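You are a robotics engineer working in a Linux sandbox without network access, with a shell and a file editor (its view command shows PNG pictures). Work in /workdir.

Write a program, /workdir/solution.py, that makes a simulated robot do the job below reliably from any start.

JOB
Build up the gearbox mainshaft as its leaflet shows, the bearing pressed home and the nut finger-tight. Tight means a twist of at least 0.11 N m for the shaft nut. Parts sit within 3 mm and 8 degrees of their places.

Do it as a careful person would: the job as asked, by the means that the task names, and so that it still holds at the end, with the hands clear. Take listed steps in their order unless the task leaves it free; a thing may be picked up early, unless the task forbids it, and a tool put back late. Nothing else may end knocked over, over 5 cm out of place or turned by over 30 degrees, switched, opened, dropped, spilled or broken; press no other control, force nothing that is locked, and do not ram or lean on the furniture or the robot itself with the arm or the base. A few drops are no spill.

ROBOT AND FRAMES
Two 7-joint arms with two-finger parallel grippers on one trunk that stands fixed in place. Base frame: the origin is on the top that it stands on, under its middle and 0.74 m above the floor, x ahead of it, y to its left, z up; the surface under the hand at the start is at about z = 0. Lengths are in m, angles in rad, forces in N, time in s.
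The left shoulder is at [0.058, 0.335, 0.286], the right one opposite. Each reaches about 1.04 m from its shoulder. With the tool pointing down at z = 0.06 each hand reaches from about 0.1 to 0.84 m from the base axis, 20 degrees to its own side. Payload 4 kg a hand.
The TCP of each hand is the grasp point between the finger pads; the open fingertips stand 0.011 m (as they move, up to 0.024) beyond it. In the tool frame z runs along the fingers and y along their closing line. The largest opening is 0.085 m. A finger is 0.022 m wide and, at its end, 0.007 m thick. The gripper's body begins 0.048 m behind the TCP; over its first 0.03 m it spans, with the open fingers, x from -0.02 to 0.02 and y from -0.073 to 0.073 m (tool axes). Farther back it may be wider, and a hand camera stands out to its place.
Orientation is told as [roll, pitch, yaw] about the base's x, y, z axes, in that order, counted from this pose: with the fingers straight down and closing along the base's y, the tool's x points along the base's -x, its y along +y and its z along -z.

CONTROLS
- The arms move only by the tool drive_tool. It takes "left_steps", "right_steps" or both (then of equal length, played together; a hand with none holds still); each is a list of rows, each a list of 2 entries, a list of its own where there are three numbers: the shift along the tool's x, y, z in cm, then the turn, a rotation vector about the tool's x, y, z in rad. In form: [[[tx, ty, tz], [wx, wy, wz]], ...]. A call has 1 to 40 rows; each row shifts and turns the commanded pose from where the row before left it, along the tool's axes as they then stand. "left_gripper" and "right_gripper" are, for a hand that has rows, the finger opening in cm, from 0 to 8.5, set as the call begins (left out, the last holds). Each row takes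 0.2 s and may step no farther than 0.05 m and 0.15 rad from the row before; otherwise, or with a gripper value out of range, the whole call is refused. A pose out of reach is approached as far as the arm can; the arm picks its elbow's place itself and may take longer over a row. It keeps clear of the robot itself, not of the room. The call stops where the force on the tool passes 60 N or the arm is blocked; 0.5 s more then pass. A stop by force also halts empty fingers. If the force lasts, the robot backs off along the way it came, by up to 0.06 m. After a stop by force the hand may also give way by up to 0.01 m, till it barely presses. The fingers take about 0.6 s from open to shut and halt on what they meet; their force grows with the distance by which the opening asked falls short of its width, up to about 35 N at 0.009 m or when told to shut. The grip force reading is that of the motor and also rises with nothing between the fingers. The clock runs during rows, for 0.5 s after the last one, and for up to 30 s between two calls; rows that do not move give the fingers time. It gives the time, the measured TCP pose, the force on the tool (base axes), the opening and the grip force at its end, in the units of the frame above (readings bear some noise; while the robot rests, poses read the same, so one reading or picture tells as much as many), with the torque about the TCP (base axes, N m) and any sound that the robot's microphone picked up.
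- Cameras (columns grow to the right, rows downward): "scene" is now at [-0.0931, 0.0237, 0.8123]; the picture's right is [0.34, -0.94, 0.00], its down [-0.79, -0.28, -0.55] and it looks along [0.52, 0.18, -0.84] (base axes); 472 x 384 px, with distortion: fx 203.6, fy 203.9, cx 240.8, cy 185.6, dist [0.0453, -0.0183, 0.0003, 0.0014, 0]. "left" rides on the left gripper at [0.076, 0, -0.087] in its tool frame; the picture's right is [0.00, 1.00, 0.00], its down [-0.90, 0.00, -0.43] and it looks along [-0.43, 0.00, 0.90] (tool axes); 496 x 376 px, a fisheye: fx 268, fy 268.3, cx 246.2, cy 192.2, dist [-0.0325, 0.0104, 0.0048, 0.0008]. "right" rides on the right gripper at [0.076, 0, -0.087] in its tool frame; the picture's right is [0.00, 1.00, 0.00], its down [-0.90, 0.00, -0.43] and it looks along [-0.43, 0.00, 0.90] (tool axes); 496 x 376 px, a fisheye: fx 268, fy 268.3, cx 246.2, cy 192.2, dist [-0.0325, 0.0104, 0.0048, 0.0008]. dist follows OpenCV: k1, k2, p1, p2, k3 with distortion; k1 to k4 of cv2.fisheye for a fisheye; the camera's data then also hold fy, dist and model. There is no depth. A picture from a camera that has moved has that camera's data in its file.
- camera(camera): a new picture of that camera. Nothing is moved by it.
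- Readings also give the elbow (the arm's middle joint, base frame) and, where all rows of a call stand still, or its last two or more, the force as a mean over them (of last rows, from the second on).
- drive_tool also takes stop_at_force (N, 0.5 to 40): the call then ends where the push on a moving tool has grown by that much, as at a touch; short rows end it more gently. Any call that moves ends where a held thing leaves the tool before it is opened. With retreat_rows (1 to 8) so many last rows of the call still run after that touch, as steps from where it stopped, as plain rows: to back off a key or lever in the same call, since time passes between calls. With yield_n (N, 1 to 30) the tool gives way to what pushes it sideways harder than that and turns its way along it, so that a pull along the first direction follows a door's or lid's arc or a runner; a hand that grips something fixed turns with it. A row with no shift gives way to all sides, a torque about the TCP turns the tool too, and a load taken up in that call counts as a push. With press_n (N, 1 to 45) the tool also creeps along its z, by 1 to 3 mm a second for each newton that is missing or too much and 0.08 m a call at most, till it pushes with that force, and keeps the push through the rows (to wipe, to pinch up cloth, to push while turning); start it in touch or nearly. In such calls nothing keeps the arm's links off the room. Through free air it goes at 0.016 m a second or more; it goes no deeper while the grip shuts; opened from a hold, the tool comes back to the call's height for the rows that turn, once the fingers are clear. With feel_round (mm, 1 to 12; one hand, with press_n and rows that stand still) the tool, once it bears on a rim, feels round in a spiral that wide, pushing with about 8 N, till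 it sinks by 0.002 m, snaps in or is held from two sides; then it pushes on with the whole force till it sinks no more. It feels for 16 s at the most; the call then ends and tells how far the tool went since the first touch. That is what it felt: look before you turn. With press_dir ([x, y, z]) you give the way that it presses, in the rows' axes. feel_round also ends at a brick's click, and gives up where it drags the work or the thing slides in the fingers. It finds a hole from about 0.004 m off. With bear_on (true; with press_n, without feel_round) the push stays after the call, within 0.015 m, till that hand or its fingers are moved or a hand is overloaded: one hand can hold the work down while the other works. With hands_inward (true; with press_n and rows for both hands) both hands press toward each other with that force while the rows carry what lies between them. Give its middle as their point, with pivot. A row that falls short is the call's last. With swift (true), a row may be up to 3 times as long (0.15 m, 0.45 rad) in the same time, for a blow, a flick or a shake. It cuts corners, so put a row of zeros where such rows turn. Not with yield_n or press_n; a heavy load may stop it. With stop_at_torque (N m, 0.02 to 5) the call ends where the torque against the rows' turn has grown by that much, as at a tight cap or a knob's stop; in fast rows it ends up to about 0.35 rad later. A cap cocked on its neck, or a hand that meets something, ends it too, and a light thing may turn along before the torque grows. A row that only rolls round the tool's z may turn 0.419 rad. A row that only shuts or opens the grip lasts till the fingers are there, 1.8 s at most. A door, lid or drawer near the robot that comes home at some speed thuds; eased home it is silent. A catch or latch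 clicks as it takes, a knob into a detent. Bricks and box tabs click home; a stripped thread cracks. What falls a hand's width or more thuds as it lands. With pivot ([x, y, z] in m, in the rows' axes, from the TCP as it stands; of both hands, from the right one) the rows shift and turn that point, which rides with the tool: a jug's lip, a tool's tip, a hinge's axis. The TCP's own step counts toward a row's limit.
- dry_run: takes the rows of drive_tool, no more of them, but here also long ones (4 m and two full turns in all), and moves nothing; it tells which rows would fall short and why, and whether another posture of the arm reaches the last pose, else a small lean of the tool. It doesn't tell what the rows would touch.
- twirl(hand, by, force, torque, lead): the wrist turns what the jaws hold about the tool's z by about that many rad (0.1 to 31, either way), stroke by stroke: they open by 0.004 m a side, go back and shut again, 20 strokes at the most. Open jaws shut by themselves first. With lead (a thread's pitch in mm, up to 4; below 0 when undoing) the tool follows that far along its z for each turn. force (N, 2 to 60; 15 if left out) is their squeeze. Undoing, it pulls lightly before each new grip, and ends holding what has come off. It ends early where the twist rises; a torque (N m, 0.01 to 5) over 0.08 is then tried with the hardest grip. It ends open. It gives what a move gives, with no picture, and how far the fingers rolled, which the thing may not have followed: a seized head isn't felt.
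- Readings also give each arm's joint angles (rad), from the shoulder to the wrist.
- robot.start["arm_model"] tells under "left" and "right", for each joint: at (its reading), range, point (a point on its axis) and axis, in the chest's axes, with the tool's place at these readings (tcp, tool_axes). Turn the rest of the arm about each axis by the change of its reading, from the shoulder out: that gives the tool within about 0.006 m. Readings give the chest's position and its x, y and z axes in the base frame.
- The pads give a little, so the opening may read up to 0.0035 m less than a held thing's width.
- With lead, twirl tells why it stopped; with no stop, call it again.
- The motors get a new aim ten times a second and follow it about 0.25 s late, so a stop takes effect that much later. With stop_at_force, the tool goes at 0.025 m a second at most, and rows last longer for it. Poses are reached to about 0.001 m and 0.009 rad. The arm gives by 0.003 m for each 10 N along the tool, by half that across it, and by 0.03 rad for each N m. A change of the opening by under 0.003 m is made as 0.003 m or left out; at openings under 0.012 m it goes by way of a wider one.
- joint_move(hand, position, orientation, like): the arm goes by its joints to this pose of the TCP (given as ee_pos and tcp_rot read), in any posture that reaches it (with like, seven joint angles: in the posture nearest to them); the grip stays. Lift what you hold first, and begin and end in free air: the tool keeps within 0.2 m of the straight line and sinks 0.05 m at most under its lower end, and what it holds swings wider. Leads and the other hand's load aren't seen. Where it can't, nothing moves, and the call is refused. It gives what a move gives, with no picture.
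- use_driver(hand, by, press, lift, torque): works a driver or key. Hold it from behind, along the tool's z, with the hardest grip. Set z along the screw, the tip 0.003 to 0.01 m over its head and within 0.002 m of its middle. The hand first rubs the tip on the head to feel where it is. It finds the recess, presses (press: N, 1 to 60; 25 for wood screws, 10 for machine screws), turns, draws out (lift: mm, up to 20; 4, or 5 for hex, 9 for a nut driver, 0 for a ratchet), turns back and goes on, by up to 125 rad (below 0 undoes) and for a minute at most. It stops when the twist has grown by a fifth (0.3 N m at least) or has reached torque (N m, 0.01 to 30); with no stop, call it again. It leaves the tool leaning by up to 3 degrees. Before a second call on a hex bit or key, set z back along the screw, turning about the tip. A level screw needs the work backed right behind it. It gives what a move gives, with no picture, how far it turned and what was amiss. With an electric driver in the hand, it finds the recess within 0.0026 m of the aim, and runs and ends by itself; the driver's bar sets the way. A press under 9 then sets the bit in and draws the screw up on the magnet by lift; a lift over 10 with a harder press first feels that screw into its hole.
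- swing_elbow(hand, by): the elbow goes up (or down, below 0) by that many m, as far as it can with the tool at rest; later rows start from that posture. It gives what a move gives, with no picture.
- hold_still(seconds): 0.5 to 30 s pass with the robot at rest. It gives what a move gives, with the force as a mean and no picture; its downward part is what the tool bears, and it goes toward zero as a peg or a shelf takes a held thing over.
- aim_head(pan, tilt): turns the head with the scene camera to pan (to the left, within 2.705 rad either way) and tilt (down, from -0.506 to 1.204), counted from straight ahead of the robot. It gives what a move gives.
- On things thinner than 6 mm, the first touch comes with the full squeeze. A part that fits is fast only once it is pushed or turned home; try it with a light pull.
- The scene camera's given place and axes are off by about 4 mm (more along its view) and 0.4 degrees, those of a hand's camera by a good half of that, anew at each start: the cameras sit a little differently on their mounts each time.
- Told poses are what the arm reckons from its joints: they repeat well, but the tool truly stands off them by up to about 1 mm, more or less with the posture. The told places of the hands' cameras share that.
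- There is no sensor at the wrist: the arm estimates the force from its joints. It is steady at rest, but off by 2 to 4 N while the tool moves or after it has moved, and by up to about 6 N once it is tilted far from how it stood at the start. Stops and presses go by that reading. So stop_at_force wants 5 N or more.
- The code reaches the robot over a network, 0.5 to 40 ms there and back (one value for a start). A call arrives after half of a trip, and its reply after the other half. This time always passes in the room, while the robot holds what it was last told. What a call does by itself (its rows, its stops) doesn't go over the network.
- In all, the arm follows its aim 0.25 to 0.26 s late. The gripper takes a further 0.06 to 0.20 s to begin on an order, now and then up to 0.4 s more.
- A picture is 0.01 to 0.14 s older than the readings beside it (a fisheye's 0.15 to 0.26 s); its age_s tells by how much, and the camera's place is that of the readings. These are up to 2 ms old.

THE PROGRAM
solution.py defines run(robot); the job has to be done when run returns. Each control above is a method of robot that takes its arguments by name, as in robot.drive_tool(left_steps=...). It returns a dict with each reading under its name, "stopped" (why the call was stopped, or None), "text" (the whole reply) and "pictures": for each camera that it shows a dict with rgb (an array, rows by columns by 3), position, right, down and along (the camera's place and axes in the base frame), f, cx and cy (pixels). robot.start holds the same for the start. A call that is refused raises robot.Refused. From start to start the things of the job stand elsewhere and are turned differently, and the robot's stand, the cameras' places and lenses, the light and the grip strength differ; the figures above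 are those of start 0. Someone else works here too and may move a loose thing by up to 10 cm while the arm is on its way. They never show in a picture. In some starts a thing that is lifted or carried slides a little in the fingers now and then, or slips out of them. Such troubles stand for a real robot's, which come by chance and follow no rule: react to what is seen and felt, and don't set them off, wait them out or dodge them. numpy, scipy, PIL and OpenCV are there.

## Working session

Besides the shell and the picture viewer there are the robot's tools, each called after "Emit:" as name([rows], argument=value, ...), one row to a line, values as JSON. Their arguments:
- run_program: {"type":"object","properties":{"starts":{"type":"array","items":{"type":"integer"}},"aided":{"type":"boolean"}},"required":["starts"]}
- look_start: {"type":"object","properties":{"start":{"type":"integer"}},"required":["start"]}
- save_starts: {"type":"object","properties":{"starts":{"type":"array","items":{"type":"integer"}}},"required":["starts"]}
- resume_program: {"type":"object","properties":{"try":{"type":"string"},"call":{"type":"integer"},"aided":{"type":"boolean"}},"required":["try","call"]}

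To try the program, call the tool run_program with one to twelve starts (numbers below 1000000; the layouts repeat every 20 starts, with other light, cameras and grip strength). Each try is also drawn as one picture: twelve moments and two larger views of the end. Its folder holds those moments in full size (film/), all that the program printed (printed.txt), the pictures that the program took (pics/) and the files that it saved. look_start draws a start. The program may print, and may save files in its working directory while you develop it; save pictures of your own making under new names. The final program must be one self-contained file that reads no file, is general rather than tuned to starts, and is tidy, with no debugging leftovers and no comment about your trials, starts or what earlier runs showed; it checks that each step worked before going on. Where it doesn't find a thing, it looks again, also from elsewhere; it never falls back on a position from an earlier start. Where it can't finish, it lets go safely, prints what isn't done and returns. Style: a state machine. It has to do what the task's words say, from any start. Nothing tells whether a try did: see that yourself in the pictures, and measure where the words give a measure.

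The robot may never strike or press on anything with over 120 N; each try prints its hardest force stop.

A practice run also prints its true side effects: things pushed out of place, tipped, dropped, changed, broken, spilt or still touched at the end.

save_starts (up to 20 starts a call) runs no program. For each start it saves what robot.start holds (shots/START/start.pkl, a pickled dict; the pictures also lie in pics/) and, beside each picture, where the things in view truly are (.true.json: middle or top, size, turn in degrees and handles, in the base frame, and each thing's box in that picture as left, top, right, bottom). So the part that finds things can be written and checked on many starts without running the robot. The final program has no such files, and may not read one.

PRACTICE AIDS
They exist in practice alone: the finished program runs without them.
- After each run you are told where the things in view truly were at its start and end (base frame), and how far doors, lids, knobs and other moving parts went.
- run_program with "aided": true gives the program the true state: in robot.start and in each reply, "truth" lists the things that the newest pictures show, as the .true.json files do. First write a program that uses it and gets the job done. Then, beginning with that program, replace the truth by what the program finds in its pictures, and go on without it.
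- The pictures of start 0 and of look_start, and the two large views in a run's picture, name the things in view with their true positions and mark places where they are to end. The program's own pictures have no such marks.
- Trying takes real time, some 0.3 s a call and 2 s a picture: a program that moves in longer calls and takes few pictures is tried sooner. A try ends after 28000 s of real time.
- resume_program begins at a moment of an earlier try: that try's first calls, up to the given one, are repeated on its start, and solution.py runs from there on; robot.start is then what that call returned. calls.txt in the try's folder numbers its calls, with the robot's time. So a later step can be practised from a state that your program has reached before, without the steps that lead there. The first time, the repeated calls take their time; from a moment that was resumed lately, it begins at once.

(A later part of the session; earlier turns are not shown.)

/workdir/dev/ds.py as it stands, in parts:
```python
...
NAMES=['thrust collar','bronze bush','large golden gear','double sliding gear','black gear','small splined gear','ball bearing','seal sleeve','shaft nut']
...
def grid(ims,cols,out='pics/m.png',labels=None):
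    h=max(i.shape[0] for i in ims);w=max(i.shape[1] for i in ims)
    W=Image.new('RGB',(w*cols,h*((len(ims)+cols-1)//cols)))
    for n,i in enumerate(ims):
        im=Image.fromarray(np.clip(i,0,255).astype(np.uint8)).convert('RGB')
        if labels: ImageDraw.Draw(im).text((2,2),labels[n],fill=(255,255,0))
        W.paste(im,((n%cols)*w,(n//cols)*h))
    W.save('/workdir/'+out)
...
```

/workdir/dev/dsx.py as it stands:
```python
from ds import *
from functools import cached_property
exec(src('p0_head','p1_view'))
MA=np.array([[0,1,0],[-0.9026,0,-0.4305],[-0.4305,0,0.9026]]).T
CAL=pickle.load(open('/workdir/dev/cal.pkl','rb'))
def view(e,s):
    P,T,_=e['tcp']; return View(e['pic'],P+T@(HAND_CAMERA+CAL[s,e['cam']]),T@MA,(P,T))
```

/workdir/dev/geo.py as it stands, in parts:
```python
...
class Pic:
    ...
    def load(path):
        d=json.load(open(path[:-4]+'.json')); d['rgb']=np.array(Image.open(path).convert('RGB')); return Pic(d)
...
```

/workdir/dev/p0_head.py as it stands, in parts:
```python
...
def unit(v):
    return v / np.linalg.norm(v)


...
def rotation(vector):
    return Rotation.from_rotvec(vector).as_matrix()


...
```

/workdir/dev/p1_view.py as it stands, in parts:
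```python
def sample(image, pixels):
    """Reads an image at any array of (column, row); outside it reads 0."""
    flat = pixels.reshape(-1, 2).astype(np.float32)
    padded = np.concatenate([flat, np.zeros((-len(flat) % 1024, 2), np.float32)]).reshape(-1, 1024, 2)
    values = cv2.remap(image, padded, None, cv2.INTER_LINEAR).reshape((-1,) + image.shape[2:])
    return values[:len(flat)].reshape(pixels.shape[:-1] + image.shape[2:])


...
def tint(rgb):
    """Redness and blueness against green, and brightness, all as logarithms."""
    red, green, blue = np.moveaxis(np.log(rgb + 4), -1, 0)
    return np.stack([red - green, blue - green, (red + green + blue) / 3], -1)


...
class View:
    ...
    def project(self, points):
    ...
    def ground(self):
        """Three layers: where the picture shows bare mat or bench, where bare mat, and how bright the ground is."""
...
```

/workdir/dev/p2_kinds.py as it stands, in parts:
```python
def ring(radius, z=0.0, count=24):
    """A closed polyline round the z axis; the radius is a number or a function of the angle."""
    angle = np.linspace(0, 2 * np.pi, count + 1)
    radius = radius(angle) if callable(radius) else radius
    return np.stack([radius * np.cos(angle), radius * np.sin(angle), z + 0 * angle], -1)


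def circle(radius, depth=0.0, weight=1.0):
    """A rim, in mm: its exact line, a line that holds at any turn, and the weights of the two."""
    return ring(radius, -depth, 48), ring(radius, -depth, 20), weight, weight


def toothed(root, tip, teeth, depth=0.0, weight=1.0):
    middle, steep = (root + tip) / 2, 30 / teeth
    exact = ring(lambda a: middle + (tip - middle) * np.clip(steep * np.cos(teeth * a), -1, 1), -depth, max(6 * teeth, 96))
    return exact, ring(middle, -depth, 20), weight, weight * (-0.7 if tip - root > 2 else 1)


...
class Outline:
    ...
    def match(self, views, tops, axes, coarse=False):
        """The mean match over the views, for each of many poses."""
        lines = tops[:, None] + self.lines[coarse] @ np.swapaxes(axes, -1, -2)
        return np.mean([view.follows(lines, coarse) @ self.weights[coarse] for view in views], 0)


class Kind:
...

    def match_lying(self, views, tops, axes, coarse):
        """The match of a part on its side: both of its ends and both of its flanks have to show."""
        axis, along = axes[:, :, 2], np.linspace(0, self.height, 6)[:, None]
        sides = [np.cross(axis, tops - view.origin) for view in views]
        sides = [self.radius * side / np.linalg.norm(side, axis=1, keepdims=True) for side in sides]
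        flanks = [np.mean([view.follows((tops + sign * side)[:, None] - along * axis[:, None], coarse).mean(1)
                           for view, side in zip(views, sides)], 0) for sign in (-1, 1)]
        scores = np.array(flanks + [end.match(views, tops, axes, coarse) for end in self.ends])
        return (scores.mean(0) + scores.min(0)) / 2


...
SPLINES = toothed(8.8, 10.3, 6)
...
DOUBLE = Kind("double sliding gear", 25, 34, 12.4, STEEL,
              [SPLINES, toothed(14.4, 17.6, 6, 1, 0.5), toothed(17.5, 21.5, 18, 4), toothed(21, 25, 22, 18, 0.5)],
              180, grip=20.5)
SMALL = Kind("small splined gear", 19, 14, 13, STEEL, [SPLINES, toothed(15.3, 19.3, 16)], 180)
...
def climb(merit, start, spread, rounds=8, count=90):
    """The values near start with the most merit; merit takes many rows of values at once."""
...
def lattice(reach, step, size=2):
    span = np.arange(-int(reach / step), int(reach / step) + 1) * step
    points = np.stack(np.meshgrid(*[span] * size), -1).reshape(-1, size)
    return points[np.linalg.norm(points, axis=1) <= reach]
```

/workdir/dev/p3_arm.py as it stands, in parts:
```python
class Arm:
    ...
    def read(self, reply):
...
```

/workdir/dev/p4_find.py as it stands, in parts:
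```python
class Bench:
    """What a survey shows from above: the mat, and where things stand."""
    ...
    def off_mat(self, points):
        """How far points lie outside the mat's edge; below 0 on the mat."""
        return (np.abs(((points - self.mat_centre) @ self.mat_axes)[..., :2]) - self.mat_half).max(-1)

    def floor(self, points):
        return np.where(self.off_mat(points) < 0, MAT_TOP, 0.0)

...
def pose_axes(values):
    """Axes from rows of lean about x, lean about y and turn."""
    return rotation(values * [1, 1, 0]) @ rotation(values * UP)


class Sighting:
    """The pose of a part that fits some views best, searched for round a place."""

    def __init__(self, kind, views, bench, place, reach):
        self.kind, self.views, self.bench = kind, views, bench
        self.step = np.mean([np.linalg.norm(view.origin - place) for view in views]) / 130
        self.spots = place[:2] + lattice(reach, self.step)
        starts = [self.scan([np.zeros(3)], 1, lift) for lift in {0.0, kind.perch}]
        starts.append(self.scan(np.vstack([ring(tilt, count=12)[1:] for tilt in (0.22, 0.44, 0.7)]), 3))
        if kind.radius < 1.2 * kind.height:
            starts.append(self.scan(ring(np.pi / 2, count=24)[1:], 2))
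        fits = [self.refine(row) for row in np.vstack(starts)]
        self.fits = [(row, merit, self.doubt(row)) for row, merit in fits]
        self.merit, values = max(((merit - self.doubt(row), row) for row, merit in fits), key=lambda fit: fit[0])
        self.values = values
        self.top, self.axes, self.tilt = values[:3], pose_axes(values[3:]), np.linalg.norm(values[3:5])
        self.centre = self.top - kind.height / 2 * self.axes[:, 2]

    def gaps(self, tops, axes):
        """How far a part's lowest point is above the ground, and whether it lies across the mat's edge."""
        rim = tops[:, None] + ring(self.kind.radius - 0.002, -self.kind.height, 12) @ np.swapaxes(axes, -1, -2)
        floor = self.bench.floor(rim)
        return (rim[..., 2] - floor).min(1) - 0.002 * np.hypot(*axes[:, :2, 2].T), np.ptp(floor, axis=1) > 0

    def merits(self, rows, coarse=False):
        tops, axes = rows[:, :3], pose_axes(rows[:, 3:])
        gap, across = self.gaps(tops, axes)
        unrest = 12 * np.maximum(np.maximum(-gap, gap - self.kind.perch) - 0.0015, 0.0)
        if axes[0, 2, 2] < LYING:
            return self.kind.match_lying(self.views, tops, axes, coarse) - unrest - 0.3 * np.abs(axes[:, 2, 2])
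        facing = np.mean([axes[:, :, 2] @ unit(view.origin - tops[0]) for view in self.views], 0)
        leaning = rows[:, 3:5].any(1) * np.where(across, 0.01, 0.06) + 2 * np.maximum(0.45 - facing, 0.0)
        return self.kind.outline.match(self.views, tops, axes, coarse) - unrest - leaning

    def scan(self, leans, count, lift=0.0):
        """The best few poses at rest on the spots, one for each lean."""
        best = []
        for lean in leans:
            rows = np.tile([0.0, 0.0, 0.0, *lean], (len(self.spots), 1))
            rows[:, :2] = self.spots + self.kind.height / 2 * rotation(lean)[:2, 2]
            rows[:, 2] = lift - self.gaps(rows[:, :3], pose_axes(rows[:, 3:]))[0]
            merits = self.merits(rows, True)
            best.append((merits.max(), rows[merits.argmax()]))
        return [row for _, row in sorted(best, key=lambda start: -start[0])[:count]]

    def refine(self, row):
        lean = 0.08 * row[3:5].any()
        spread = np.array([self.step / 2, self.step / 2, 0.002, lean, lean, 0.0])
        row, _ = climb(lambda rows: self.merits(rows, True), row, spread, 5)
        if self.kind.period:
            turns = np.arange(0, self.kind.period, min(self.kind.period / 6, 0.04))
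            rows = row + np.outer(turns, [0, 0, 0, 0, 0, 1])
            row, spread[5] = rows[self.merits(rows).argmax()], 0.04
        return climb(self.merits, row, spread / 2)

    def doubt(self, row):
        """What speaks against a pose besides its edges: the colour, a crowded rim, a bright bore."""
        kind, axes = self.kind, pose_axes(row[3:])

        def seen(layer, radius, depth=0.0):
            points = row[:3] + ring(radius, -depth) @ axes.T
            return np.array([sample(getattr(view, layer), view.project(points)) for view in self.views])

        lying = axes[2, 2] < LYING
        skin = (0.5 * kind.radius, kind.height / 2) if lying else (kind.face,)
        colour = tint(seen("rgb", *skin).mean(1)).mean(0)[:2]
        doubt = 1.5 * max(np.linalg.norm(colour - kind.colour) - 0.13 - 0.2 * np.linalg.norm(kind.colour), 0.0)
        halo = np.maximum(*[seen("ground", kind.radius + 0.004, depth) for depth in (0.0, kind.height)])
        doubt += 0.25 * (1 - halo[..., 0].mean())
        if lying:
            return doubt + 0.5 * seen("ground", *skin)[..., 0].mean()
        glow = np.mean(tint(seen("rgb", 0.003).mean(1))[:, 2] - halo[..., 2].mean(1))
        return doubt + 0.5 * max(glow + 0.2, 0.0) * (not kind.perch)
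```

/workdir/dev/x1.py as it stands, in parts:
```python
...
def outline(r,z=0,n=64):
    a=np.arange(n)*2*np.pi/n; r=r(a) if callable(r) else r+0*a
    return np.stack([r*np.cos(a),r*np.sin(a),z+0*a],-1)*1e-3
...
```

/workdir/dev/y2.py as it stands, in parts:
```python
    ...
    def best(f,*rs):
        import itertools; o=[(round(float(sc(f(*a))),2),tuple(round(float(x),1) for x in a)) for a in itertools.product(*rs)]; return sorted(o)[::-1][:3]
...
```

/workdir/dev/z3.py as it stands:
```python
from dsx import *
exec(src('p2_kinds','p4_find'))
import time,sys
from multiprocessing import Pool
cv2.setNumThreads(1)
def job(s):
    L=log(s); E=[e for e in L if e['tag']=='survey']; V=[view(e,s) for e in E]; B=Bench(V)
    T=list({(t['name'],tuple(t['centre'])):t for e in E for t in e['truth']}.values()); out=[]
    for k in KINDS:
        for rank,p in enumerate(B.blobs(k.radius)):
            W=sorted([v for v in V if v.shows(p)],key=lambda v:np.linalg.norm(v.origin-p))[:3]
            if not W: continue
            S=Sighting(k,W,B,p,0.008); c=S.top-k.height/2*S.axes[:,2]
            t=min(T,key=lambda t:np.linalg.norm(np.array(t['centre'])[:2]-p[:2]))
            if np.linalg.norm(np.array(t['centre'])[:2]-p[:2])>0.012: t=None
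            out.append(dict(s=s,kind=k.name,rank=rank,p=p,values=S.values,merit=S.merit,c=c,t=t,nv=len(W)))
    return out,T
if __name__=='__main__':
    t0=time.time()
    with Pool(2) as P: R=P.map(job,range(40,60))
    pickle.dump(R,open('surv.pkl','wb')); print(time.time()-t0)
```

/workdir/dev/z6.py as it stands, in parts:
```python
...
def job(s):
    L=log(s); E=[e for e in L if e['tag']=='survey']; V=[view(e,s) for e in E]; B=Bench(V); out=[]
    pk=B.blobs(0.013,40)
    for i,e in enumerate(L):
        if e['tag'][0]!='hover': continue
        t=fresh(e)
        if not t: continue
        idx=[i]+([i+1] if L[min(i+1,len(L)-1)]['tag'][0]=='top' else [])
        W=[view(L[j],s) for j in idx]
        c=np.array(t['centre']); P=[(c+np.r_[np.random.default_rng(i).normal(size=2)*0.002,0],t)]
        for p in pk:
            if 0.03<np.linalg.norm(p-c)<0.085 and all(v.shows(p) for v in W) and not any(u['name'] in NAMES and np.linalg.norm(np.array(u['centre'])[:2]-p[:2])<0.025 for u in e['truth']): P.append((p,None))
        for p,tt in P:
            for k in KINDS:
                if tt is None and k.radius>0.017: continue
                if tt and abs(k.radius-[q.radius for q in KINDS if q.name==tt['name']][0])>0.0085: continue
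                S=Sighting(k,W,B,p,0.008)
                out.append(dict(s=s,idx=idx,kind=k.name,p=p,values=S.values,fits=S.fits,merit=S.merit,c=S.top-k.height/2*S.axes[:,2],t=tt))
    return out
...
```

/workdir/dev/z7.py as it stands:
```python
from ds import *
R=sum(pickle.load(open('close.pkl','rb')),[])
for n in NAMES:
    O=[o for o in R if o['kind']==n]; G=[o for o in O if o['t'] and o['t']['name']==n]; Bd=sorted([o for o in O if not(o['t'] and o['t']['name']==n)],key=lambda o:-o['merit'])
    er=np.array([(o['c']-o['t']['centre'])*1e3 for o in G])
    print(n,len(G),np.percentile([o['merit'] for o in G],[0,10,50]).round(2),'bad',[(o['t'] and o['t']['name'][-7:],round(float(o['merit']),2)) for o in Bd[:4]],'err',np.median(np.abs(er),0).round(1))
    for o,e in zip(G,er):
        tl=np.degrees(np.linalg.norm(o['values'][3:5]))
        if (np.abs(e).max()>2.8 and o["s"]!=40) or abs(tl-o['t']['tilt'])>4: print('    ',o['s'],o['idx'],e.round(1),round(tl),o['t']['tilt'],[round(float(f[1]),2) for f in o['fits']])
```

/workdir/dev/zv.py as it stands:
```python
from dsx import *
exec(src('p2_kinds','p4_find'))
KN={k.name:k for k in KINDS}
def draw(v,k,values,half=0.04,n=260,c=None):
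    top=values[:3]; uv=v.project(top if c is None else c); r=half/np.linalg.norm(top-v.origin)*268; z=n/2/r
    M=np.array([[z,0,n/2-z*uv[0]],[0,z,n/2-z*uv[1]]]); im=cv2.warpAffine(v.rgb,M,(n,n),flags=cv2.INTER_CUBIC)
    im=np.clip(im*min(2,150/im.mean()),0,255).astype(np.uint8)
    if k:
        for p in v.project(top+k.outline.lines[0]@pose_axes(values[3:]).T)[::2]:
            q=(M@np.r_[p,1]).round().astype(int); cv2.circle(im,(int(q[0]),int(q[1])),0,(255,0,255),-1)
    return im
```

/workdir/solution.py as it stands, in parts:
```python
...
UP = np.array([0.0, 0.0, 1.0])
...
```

```bash
cd /workdir/dev; cat > z10.py <<'E'
from zv import *
R=sum(pickle.load(open('close.pkl','rb')),[])
ims=[];lab=[]
for o in R:
    if not(o['t'] and o['t']['name']==o['kind'] and o['t']['tilt'] and o['kind'] in('double sliding gear','large golden gear')): continue
    s=o['s']; L=log(s); B=Bench([view(e,s) for e in L if e['tag']=='survey']); k=KN[o['kind']]
    W=[view(L[i],s) for i in o['idx']]; c=np.array(o['t']['centre']); S=Sighting(k,W,B,c,0.003)
    q=(c-B.mat_centre)@B.mat_axes; i=(np.abs(q[:2])-B.mat_half).argmax(); n=B.mat_axes[:,i]*np.sign(q[i]); lean=np.cross(UP,n)*np.radians(o['t']['tilt'])
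    top=c+rotation(lean)[:,2]*k.height/2; best=[]
    for a in np.arange(0,k.period,min(k.period/6,0.06)):
        best.append(climb(S.merits,np.r_[top,lean[:2],a],[.0007,.0007,.0007,.02,.02,.03],4))
    row,m=max(best,key=lambda b:b[1]); row,m=climb(S.merits,row,[.0005,.0005,.0005,.02,.02,.02])
    print(s,k.name[:6],o['t']['tilt'],'best',round(m,2),((row[:3]-top)*1e3).round(1),round(np.degrees(np.linalg.norm(row[3:5]))),'coarse at best',S.merits(row[None],True).round(2),'found',round(S.merit,2),round(np.degrees(S.tilt)),S.merits(S.values[None],True).round(2),'off',(B.off_mat(c)*1e3).round())
    if k is DOUBLE:
        for v in W: ims.append(draw(v,k,row,0.04,390)); lab.append(str(s))
grid(ims,4,labels=lab)
E
python3 z10.py
```

```text
41 double 14 best -0.0 [2.1 0.8 2.8] 6 coarse at best [-0.08] found 0.19 91 [0.19] off 21.0
43 double 15 best 0.47 [-0.9  1.2  1.5] 14 coarse at best [0.19] found 0.34 18 [0.15] off 20.0
45 double 26 best 0.1 [-1.   1.1  2.8] 27 coarse at best [0.02] found 0.29 27 [0.11] off 21.0
47 large  13 best 0.5 [-0.6 -0.2  1.5] 15 coarse at best [0.38] found 0.49 15 [0.38] off 25.0
50 double 13 best 0.38 [ 0.1  0.5 -0.5] 14 coarse at best [0.12] found 0.1 0 [-0.01] off 21.0
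51 large  11 best 0.33 [ 0.8 -2.3 -3.7] 5 coarse at best [0.29] found 0.39 0 [0.34] off 39.0
52 large  17 best 0.37 [-1.   0.1 -1. ] 17 coarse at best [0.32] found 0.35 17 [0.33] off 13.0
55 double 26 best 0.37 [0.3 1.7 1.2] 26 coarse at best [0.18] found 0.14 91 [0.11] off 19.0
58 double 13 best 0.32 [-0.  -0.4 -1.4] 15 coarse at best [0.1] found 0.31 14 [0.16] off 24.0
```

View /workdir/pics/m.png

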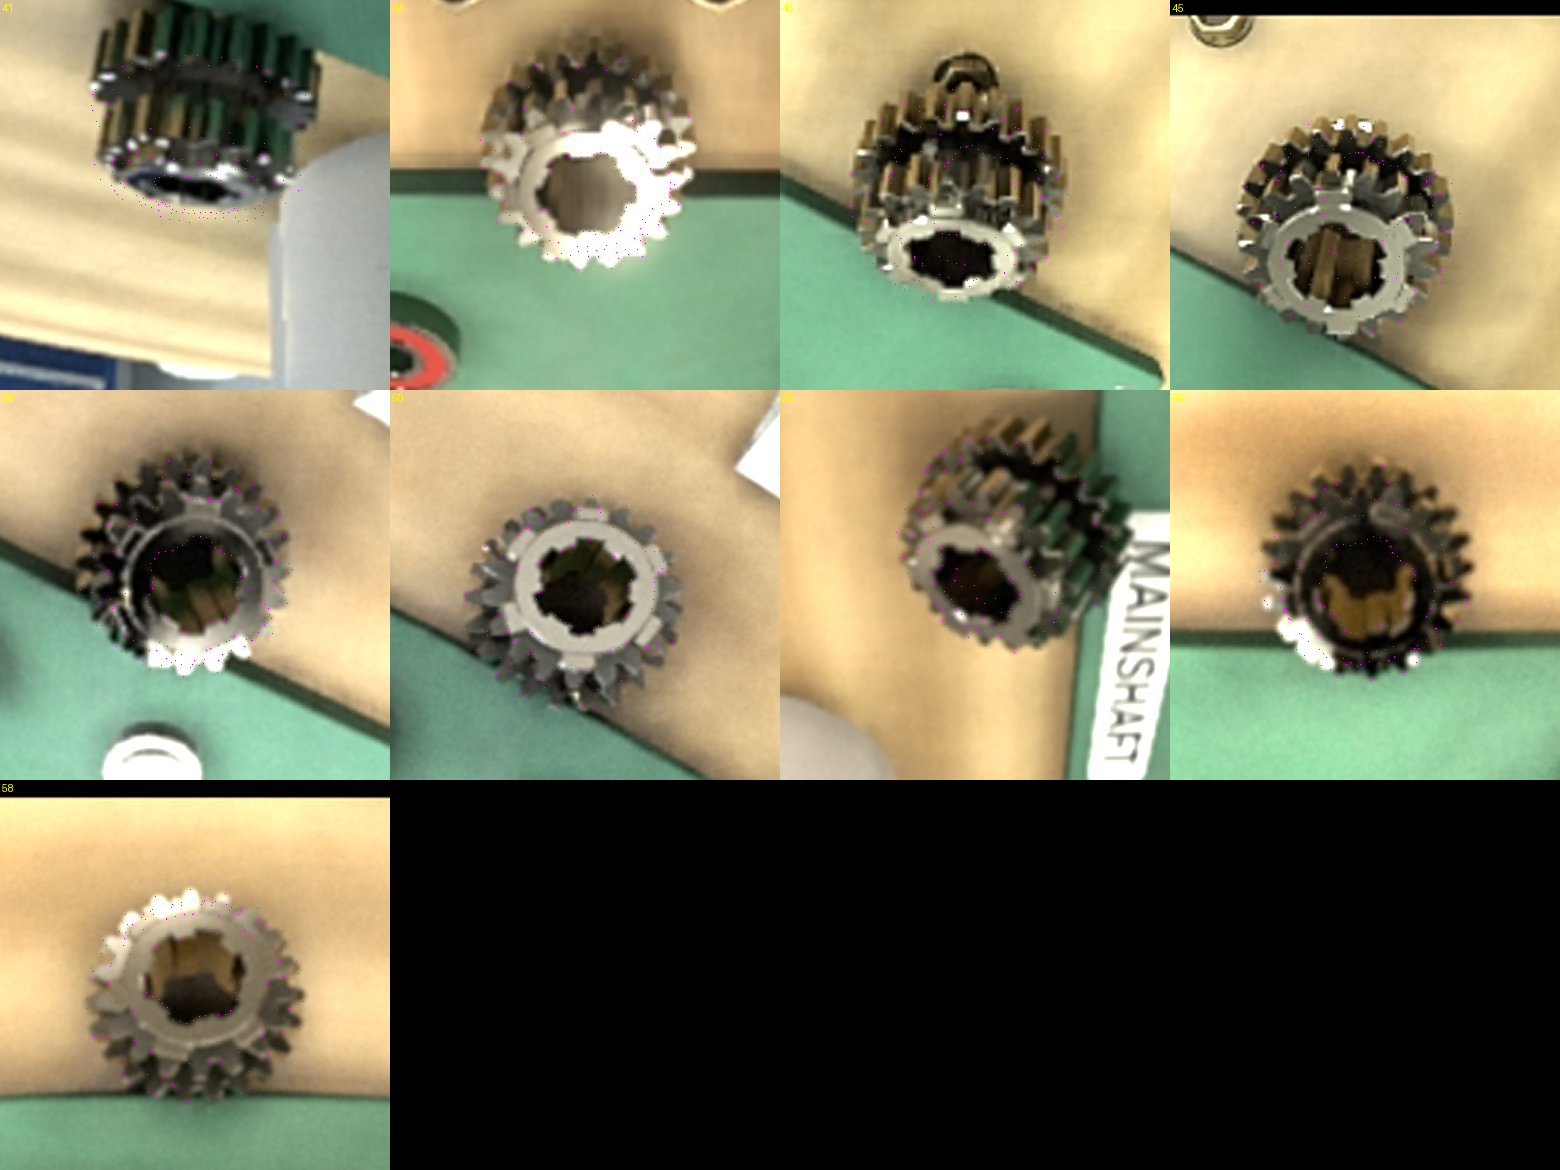

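```bash
cd /workdir/dev; python3 - <<'E'
s=open('p4_find.py').read()
s=s.replace('''        unrest = 12 * np.maximum(np.maximum(-gap, gap - self.kind.perch) - 0.0015, 0.0)
        if axes[0, 2, 2] < LYING:
            return self.kind.match_lying(self.views, tops, axes, coarse) - unrest - 0.3 * np.abs(axes[:, 2, 2])
''','''        unrest = 12 * np.maximum(np.maximum(-gap, gap - self.kind.perch) - 0.0015, 0.0)
        misfit = unrest + self.kind.misfit(self.views, tops, axes)
        if axes[0, 2, 2] < LYING:
            return self.kind.match_lying(self.views, tops, axes, coarse) - misfit - 0.3 * np.abs(axes[:, 2, 2])
''').replace("coarse) - unrest - leaning","coarse) - misfit - leaning")
s=s.replace('''        halo = np.maximum(*[seen("ground", kind.radius + 0.004, depth) for depth in (0.0, kind.height)])
        doubt += 0.25 * (1 - halo[..., 0].mean())
        if lying:
            return doubt + 0.5 * seen("ground", *skin)[..., 0].mean()
        glow = np.mean(tint(seen("rgb", 0.003).mean(1))[:, 2] - halo[..., 2].mean(1))
''','''        if lying:
            return doubt
        glow = np.mean(tint(seen("rgb", 0.003).mean(1))[:, 2] - seen("ground", kind.radius)[..., 2].mean(1))
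''').replace("the colour, a crowded rim, a bright bore","the colour, or a bright bore")
open('p4_find.py','w').write(s)
s=open('p2_kinds.py').read()
s=s.replace('''
    def match_lying(''','''        self.shell = np.array([[ring(size + margin, z, 20)[1:] for size, z in ((self.grip / 2, 0), (self.radius, -self.height))]
                               for margin in (-0.003, 0.003)])

    def misfit(self, views, tops, axes):
        """How far the bare ground shows just inside the part's silhouette, and fails to show just outside."""
        points = tops[:, None, None, None] + self.shell @ np.swapaxes(axes, -1, -2)[:, None, None]
        bare = np.mean([sample(view.ground, view.project(points))[..., 0].max(2) for view in views], (0, 3))
        return self.radius / 0.04 * (bare[:, 0] + 1 - bare[:, 1])

    def match_lying(''')
s=s.replace("return exact, ring(middle, -depth, 20), weight","return exact, ring(middle, -depth, 36), weight")
open('p2_kinds.py','w').write(s)
E
sed -i 's/for p,tt in P:/for p,tt in P[:1]:/; s/if tt and abs.*continue/if tt["name"]!=k.name: continue/' z6.py
export OMP_NUM_THREADS=1 OPENBLAS_NUM_THREADS=1; python3 z6.py;  python3 z7.py
```

```text
107.55336117744446
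thrust collar 80 [0.56 0.62 0.72] bad [] err [0.4 0.3 0.5]
bronze bush 40 [0.32 0.55 0.63] bad [] err [0.4 0.7 1.3]
     47 [24] [-1.7 -2.8 -3.7] 92 90 [0.17, 0.21, 0.22, 0.21, 0.44, 0.43]
large golden gear 20 [-0.02  0.2   0.46] bad [] err [0.5 0.5 1.3]
     43 [28] [-0.7 -1.3  2.9] 0 0 [0.53, 0.46, 0.47, 0.45]
     51 [16, 17] [ 0.9 -1.1 -3.9] 0 11 [0.22, 0.17, 0.11, 0.14]
     59 [29] [1.9 0.8 3.2] 4 0 [0.41, 0.45, 0.47, 0.46]
double sliding gear 19 [-0.14 -0.03  0.29] bad [] err [0.4 1.3 1.2]
     41 [19] [-1.8  1.   2.2] 93 14 [-0.31, -0.34, -0.34, -0.39, -0.14, -0.21]
     44 [25] [ 0.2 -1.8  1.2] 10 0 [0.01, 0.15, 0.06, 0.1, -0.15, -0.23]
     45 [16, 17] [-0.4  1.3  0.2] 14 26 [-0.06, -0.07, -0.06, -0.01, -0.27, -0.28]
     53 [27] [ 3.6 -1.6  3.5] 9 0 [0.23, 0.27, 0.32, 0.11, -0.04, -0.08]
     55 [30] [ 8.   8.6 15.5] 28 26 [-0.34, -0.1, -0.09, -0.16, -0.15, -0.18]
     57 [16] [-3.1  3.2  8.1] 21 0 [-0.01, 0.05, 0.05, 0.03, -0.21, -0.26]
black gear 20 [0.34 0.47 0.58] bad [] err [0.4 0.5 0.5]
small splined gear 19 [0.52 0.61 0.74] bad [] err [0.6 0.5 0.5]
ball bearing 19 [0.41 0.5  0.63] bad [] err [0.6 0.3 0.6]
seal sleeve 20 [0.31 0.48 0.64] bad [] err [0.4 0.7 0.7]
     40 [29, 30] [0.1 0.  0.9] 4 0 [0.41, 0.42, 0.42, 0.42, 0.03, -0.03]
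     56 [42] [-0.2 -0.7 -0.6] 5 0 [0.61, 0.63, 0.63, 0.53, 0.27, 0.38]
     57 [33] [ 0.7  0.7 -0.8] 90 44 [0.16, 0.28, 0.23, 0.23, 0.31, 0.3]
shaft nut 20 [0.29 0.55 0.68] bad [] err [0.6 0.4 1.3]
     43 [44] [-0.9  0.9  3.6] 0 0 [0.39, 0.34, 0.34, 0.34, 0.07, 0.07]
     48 [36, 37] [-0.6  0.5 -2.8] 0 0 [0.65, 0.59, 0.59, 0.59, 0.08, 0.02]
```

```bash
cd /workdir/dev; python3 - <<'E'
s=open('p4_find.py').read()
a=s.index('class Sighting')
s=s[:a]+'''class Sighting:
    """The pose of a part that fits some views best, searched for round a place."""

    def __init__(self, kind, views, bench, place, reach):
        self.kind, self.views, self.bench = kind, views, bench
        self.step = np.mean([np.linalg.norm(view.origin - place) for view in views]) / 130
        self.spots = np.c_[place[:2] + lattice(reach, self.step), np.zeros(len(lattice(reach, self.step)))]
        starts = [self.scan([np.zeros(3)], 1, lift) for lift in {0.0, kind.perch}]
        starts.append(self.scan(np.vstack([ring(tilt, count=12)[1:] for tilt in (0.22, 0.44, 0.7)]), 2))
        if abs(bench.off_mat(place)) < kind.radius + reach:
            starts.append(self.scan([self.propped()], 1))
        if kind.radius < 1.2 * kind.height:
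            starts.append(self.scan(ring(np.pi / 2, count=24)[1:], 2))
        fits = [self.refine(row) for row in np.vstack(starts)]
        self.fits = [(row, merit, self.doubt(row)) for row, merit in fits]
        self.merit, values = max(((merit - self.doubt(row), row) for row, merit in fits), key=lambda fit: fit[0])
        self.values = values
        self.top, self.axes, self.tilt = values[:3], pose_axes(values[3:]), np.linalg.norm(values[3:5])
        self.centre = self.top - kind.height / 2 * self.axes[:, 2]

    def propped(self):
        """For each spot, the lean of a part there that rests on the bench and on the mat's edge."""
        off, tilt = self.bench.off_mat(self.spots), 0.3
        for _ in range(6):
            run = off - self.kind.height / 2 * np.sin(tilt) + self.kind.radius * np.cos(tilt)
            tilt = np.minimum(np.arctan2(MAT_TOP, run), 0.9)
        return np.cross(UP, self.bench.outward(self.spots[0])) * tilt[:, None]

    def gap(self, tops, axes):
        """How far a part's lowest point is above the ground."""
        rim = tops[:, None] + ring(self.kind.radius - 0.002, -self.kind.height, 12) @ np.swapaxes(axes, -1, -2)
        return (rim[..., 2] - self.bench.floor(rim)).min(1) - 0.002 * np.hypot(*axes[:, :2, 2].T)

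    def unpropped(self, tops, axis):
        """How far the underside of a leaning part is from lying on the mat's edge."""
        feet, outward = tops - self.kind.height * axis, self.bench.outward(tops[0])
        off = self.bench.off_mat(feet)
        height = feet[:, 2] + off * (axis @ outward) / axis[:, 2] - MAT_TOP
        return (np.abs(height) + self.kind.radius * np.abs(axis @ np.cross(UP, outward))
                + np.maximum(np.abs(off) - self.kind.radius, 0.0) + (axis @ outward < 0.15))

    def merits(self, rows, coarse=False):
        kind, tops, axes = self.kind, rows[:, :3], pose_axes(rows[:, 3:])
        gap, axis = self.gap(tops, axes), axes[:, :, 2]
        misfit = 12 * np.maximum(np.maximum(-gap, gap - kind.perch) - 0.0015, 0.0) + kind.see_through(self.views, tops, axes)
        if axis[0, 2] < LYING:
            return kind.match_lying(self.views, tops, axes, coarse) - misfit - 0.3 * np.abs(axis[:, 2])
        if rows[0, 3:5].any():
            misfit += np.clip(20 * (self.unpropped(tops, axis) - 0.0015), 0.0, 0.07)
        facing = np.mean([axis @ unit(view.origin - tops[0]) for view in self.views], 0)
        return kind.outline.match(self.views, tops, axes, coarse) - misfit - np.maximum(0.35 - facing, 0.0) * 3

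    def scan(self, leans, count, lift=0.0):
        """The best few poses at rest on the spots, one for each lean."""
        best = []
        for lean in leans:
            rows = np.c_[self.spots, lean + 0 * self.spots]
            axes = pose_axes(rows[:, 3:])
            rows[:, :3] += self.kind.height / 2 * axes[:, :, 2]
            rows[:, 2] += lift - self.gap(rows[:, :3], axes)
            merits = self.merits(rows, True)
            best.append((merits.max(), rows[merits.argmax()]))
        return [row for _, row in sorted(best, key=lambda start: -start[0])[:count]]

    def refine(self, row):
        lean = 0.05 * row[3:5].any()
        spread = np.array([self.step / 2, self.step / 2, 0.0015, lean, lean, 0.0])
        row, _ = climb(lambda rows: self.merits(rows, True), row, spread, 4)
        if self.kind.period:
            turns = np.arange(0, self.kind.period, min(self.kind.period / 6, 0.04))
            rows = row + np.outer(turns, [0, 0, 0, 0, 0, 1])
            row, spread[5] = rows[self.merits(rows).argmax()], 0.04
        return climb(self.merits, row, 0.7 * spread)

    def doubt(self, row):
        """What speaks against a pose besides its edges: the colour, a crowded rim, a bright bore."""
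        kind, axes = self.kind, pose_axes(row[3:])

        def seen(layer, radius, depth=0.0):
            points = row[:3] + ring(radius, -depth) @ axes.T
            return np.array([sample(getattr(view, layer), view.project(points)) for view in self.views])

        lying = axes[2, 2] < LYING
        skin = (0.5 * kind.radius, kind.height / 2) if lying else (kind.face,)
        colour = tint(seen("rgb", *skin).mean(1)).mean(0)[:2]
        doubt = 1.5 * max(np.linalg.norm(colour - kind.colour) - 0.13 - 0.2 * np.linalg.norm(kind.colour), 0.0)
        halo = np.maximum(*[seen("ground", kind.radius + 0.005, depth) for depth in (0.0, kind.height)])
        doubt += 0.25 * (1 - halo[..., 0].mean())
        glow = np.mean(tint(seen("rgb", 0.003).mean(1))[:, 2] - halo[..., 2].mean(1))
        return doubt + (0.08 if lying else 0.0 if kind.perch else 0.5 * max(glow + 0.2, 0.0))


'''
s=s.replace('''    def floor(self''','''    def outward(self, point):
        """The way out over the mat's edge that is nearest to a point."""
        local = ((point - self.mat_centre) @ self.mat_axes)[:2]
        side = np.argmax(np.abs(local) - self.mat_half)
        return self.mat_axes[:, side] * np.sign(local[side])

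    def floor(self''')
open('p4_find.py','w').write(s)
s=open('p2_kinds.py').read()
a=s.index('        self.shell'); b=s.index('    def match_lying')
s=s[:a]+'''        self.body = np.vstack([ring(self.grip / 2 - 0.003, 0, 12), ring(self.radius - 0.003, -self.height, 12)])

    def see_through(self, views, tops, axes):
        """A penalty for bare ground that shows where the part would be."""
        points = tops[:, None] + self.body @ np.swapaxes(axes, -1, -2)
        return self.radius / 0.04 * np.mean([sample(view.ground, view.project(points))[..., 0] for view in views], (0, 2))

'''+s[b:]
s=s.replace('''              [SPLINES, toothed(14.4, 17.6, 6, 1, 0.5), toothed(17.5, 21.5, 18, 4), toothed(21, 25, 22, 18, 0.5)],
              180, grip=20.5)''','''              [SPLINES, circle(14.5, 0, 0.7), toothed(17.5, 21.5, 18, 4), toothed(21, 25, 22, 18, 0.5)], 180, grip=20.5)''')
open('p2_kinds.py','w').write(s)
E
export OMP_NUM_THREADS=1 OPENBLAS_NUM_THREADS=1; python3 z6.py;  python3 z7.py
```

```text
83.96062850952148
thrust collar 80 [0.57 0.63 0.72] bad [] err [0.4 0.4 0.5]
bronze bush 40 [0.25 0.56 0.64] bad [] err [0.3 0.7 1.3]
     47 [24] [-1.5 -2.6 -3.2] 91 90 [0.19, 0.21, 0.21, 0.14, 0.45, 0.44]
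large golden gear 20 [0.13 0.3  0.47] bad [] err [0.4 0.5 0.9]
     51 [16, 17] [ 0.8 -1.2 -3.8] 0 11 [0.32, 0.32, 0.32]
double sliding gear 19 [-0.05  0.05  0.34] bad [] err [0.5 1.  0.8]
     41 [19] [ 0.5 -4.8  4.8] 90 14 [-0.01, -0.05, -0.09, -0.06, 0.1, 0.14]
     43 [16] [-0.5  2.9  2.9] 14 15 [0.06, 0.43, 0.42, 0.43, 0.07, -0.0]
     44 [25] [ 0.2 -2.1  2.2] 11 0 [0.12, 0.12, 0.21, -0.1, 0.07, 0.03]
     45 [16, 17] [-1.6  3.6 -0.1] 17 26 [0.05, 0.05, 0.02, 0.05, 0.0, 0.02]
     57 [16] [-1.2  1.8  3. ] 9 0 [0.06, 0.07, 0.07, -0.07, -0.02]
black gear 20 [0.48 0.49 0.62] bad [] err [0.5 0.3 0.6]
small splined gear 19 [0.55 0.63 0.76] bad [] err [0.6 0.5 0.4]
ball bearing 19 [0.44 0.55 0.67] bad [] err [0.6 0.3 0.7]
seal sleeve 20 [0.36 0.48 0.64] bad [] err [0.4 0.6 0.6]
     50 [32] [-2.9  0.  -1.7] 0 0 [0.64, 0.52, 0.55, 0.33, 0.37]
shaft nut 20 [0.38 0.57 0.7 ] bad [] err [0.6 0.4 1.5]
     43 [44] [-1.1  1.1  3.9] 0 0 [0.45, 0.38, 0.38, 0.12, 0.15]
     48 [36, 37] [-0.6  0.4 -2.9] 0 0 [0.65, 0.58, 0.58, 0.19, 0.15]
```

```bash
cd /workdir/dev; sed -i 's/        W=\[view(L\[j\],s) for j in idx\]/        if len(sys.argv)>1:\n            if len(idx)<2: continue\n            idx=idx[1:]\n        W=[view(L[j],s) for j in idx]/' z6.py; export OMP_NUM_THREADS=1 OPENBLAS_NUM_THREADS=1; python3 z6.py top;  python3 z7.py; python3 z3.py; cat > z4.py <<'E'
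from ds import *
R=pickle.load(open('surv.pkl','rb'))
for n in NAMES:
    good=[];msgs=[];beh=[];first=[]
    for out,T in R:
        O=sorted([o for o in out if o['kind']==n],key=lambda o:-o['merit']); TT=[t for t in T if t['name']==n]
        for t in TT:
            m=[(i,o) for i,o in enumerate(O) if o['t'] is t]
            if not m: msgs.append(f"s{out[0]['s']} missed {t['centre']}"); continue
            i,o=m[0]; good.append(o['merit']); nb=sum(1 for q in O[:i] if not(q['t'] and q['t']['name']==n)); beh.append(nb); first.append(o['rank'])
            err=np.linalg.norm(o['c']-t['centre']); tl=np.degrees(np.linalg.norm(o['values'][3:5]))
            if nb>2 or err>0.006 or abs(tl-t['tilt'])>9: msgs.append(f"s{o['s']} blob{o['rank']} behind{nb} m={o['merit']:.2f} err={err*1e3:.0f} tilt {tl:.0f}/{t['tilt']}")
    print(n,np.percentile(good,[0,10,50]).round(2),np.bincount(beh),'maxrank',max(first)); print('   ','; '.join(msgs[:8]))
E
python3 z4.py
```

```text
38.397512674331665
thrust collar 56 [0.55 0.6  0.71] bad [] err [0.3 0.3 0.8]
     49 [37] [-0.  -0.4 -2.5] 0 14 [0.78, 0.78, 0.74, 0.74]
     52 [17] [ 0.3 -0.3 -2.9] 0 0 [0.62, 0.58, 0.52, 0.57]
bronze bush 9 [0.46 0.54 0.61] bad [] err [0.5 0.5 1.2]
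large golden gear 11 [0.14 0.24 0.55] bad [] err [0.4 0.3 1.2]
     51 [17] [ 1.  -1.  -4.5] 0 11 [0.41, 0.4, 0.45]
double sliding gear 9 [0.08 0.27 0.37] bad [] err [0.9 0.4 1.3]
     45 [17] [-1.5 -2.3  5.5] 0 26 [0.08, 0.05, 0.05, 0.04, 0.05, 0.0]
black gear 8 [0.54 0.55 0.58] bad [] err [0.4 0.2 0.4]
small splined gear 8 [0.66 0.74 0.81] bad [] err [0.5 0.4 0.6]
ball bearing 9 [0.44 0.54 0.69] bad [] err [0.5 0.3 1.5]
     58 [17] [-0.1  0.2 -7.8] 0 25 [0.56, 0.51, 0.52]
seal sleeve 6 [0.49 0.52 0.6 ] bad [] err [0.3 0.4 1.3]
shaft nut 6 [0.49 0.53 0.6 ] bad [] err [1.  0.5 2.6]
     49 [23] [ 1.4 -0.4  2.9] 0 0 [0.69, 0.65, 0.65, 0.19, 0.19]
     50 [36] [ 0.7 -0.6 -3.7] 0 0 [0.59, 0.55, 0.54, 0.24, 0.22]
     59 [40] [ 0.9 -0.1 -3.8] 0 0 [0.57, 0.49, 0.49, 0.26, 0.23]
474.1482355594635
thrust collar [0.44 0.48 0.67] [80] maxrank 9
    
bronze bush [0.22 0.43 0.53] [36] maxrank 14
    s47 blob8 behind0 m=0.22 err=2 tilt 20/90; s48 missed [0.116, -0.024, 0.02]; s53 missed [0.205, 0.265, 0.02]; s56 missed [0.408, -0.02, 0.008]; s57 missed [0.186, 0.354, 0.02]
large golden gear [0.13 0.25 0.39] [19] maxrank 8
    s51 missed [0.305, 0.559, 0.013]
double sliding gear [0.06 0.09 0.28] [18  2] maxrank 8
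    
black gear [0.2  0.24 0.39] [19  1] maxrank 4
    
small splined gear [0.29 0.38 0.54] [20] maxrank 7
    
ball bearing [0.4  0.45 0.59] [20] maxrank 6
    
seal sleeve [0.25 0.38 0.53] [11  8] maxrank 10
    s40 missed [0.217, 0.224, 0.017]; s57 blob2 behind1 m=0.38 err=2 tilt 55/44
shaft nut [0.42 0.51 0.67] [19] maxrank 15
    s41 missed [0.533, 0.027, 0.006]
```

```bash
cd /workdir/dev; cat > z11.py <<'E'
from zv import *
ims=[];lab=[]
for s in(41,46,52):
    for e in log(s):
        if e['tag'][0] in('tip','tip2'):
            v=view(e,s); S=[t for t in e['truth'] if t['name']=='gearbox mainshaft'][0]['centre']; top=np.r_[S[:2],0.196]
            if e['tag'][0]=='tip' and len(ims)%5>1: continue
            ims.append(draw(v,None,top,0.024,380,top-UP*0.012)); lab.append(f"{s} {e['tag'][0]}")
grid(ims,5,labels=lab)
E
python3 z11.py
```

```text
(no output)
```

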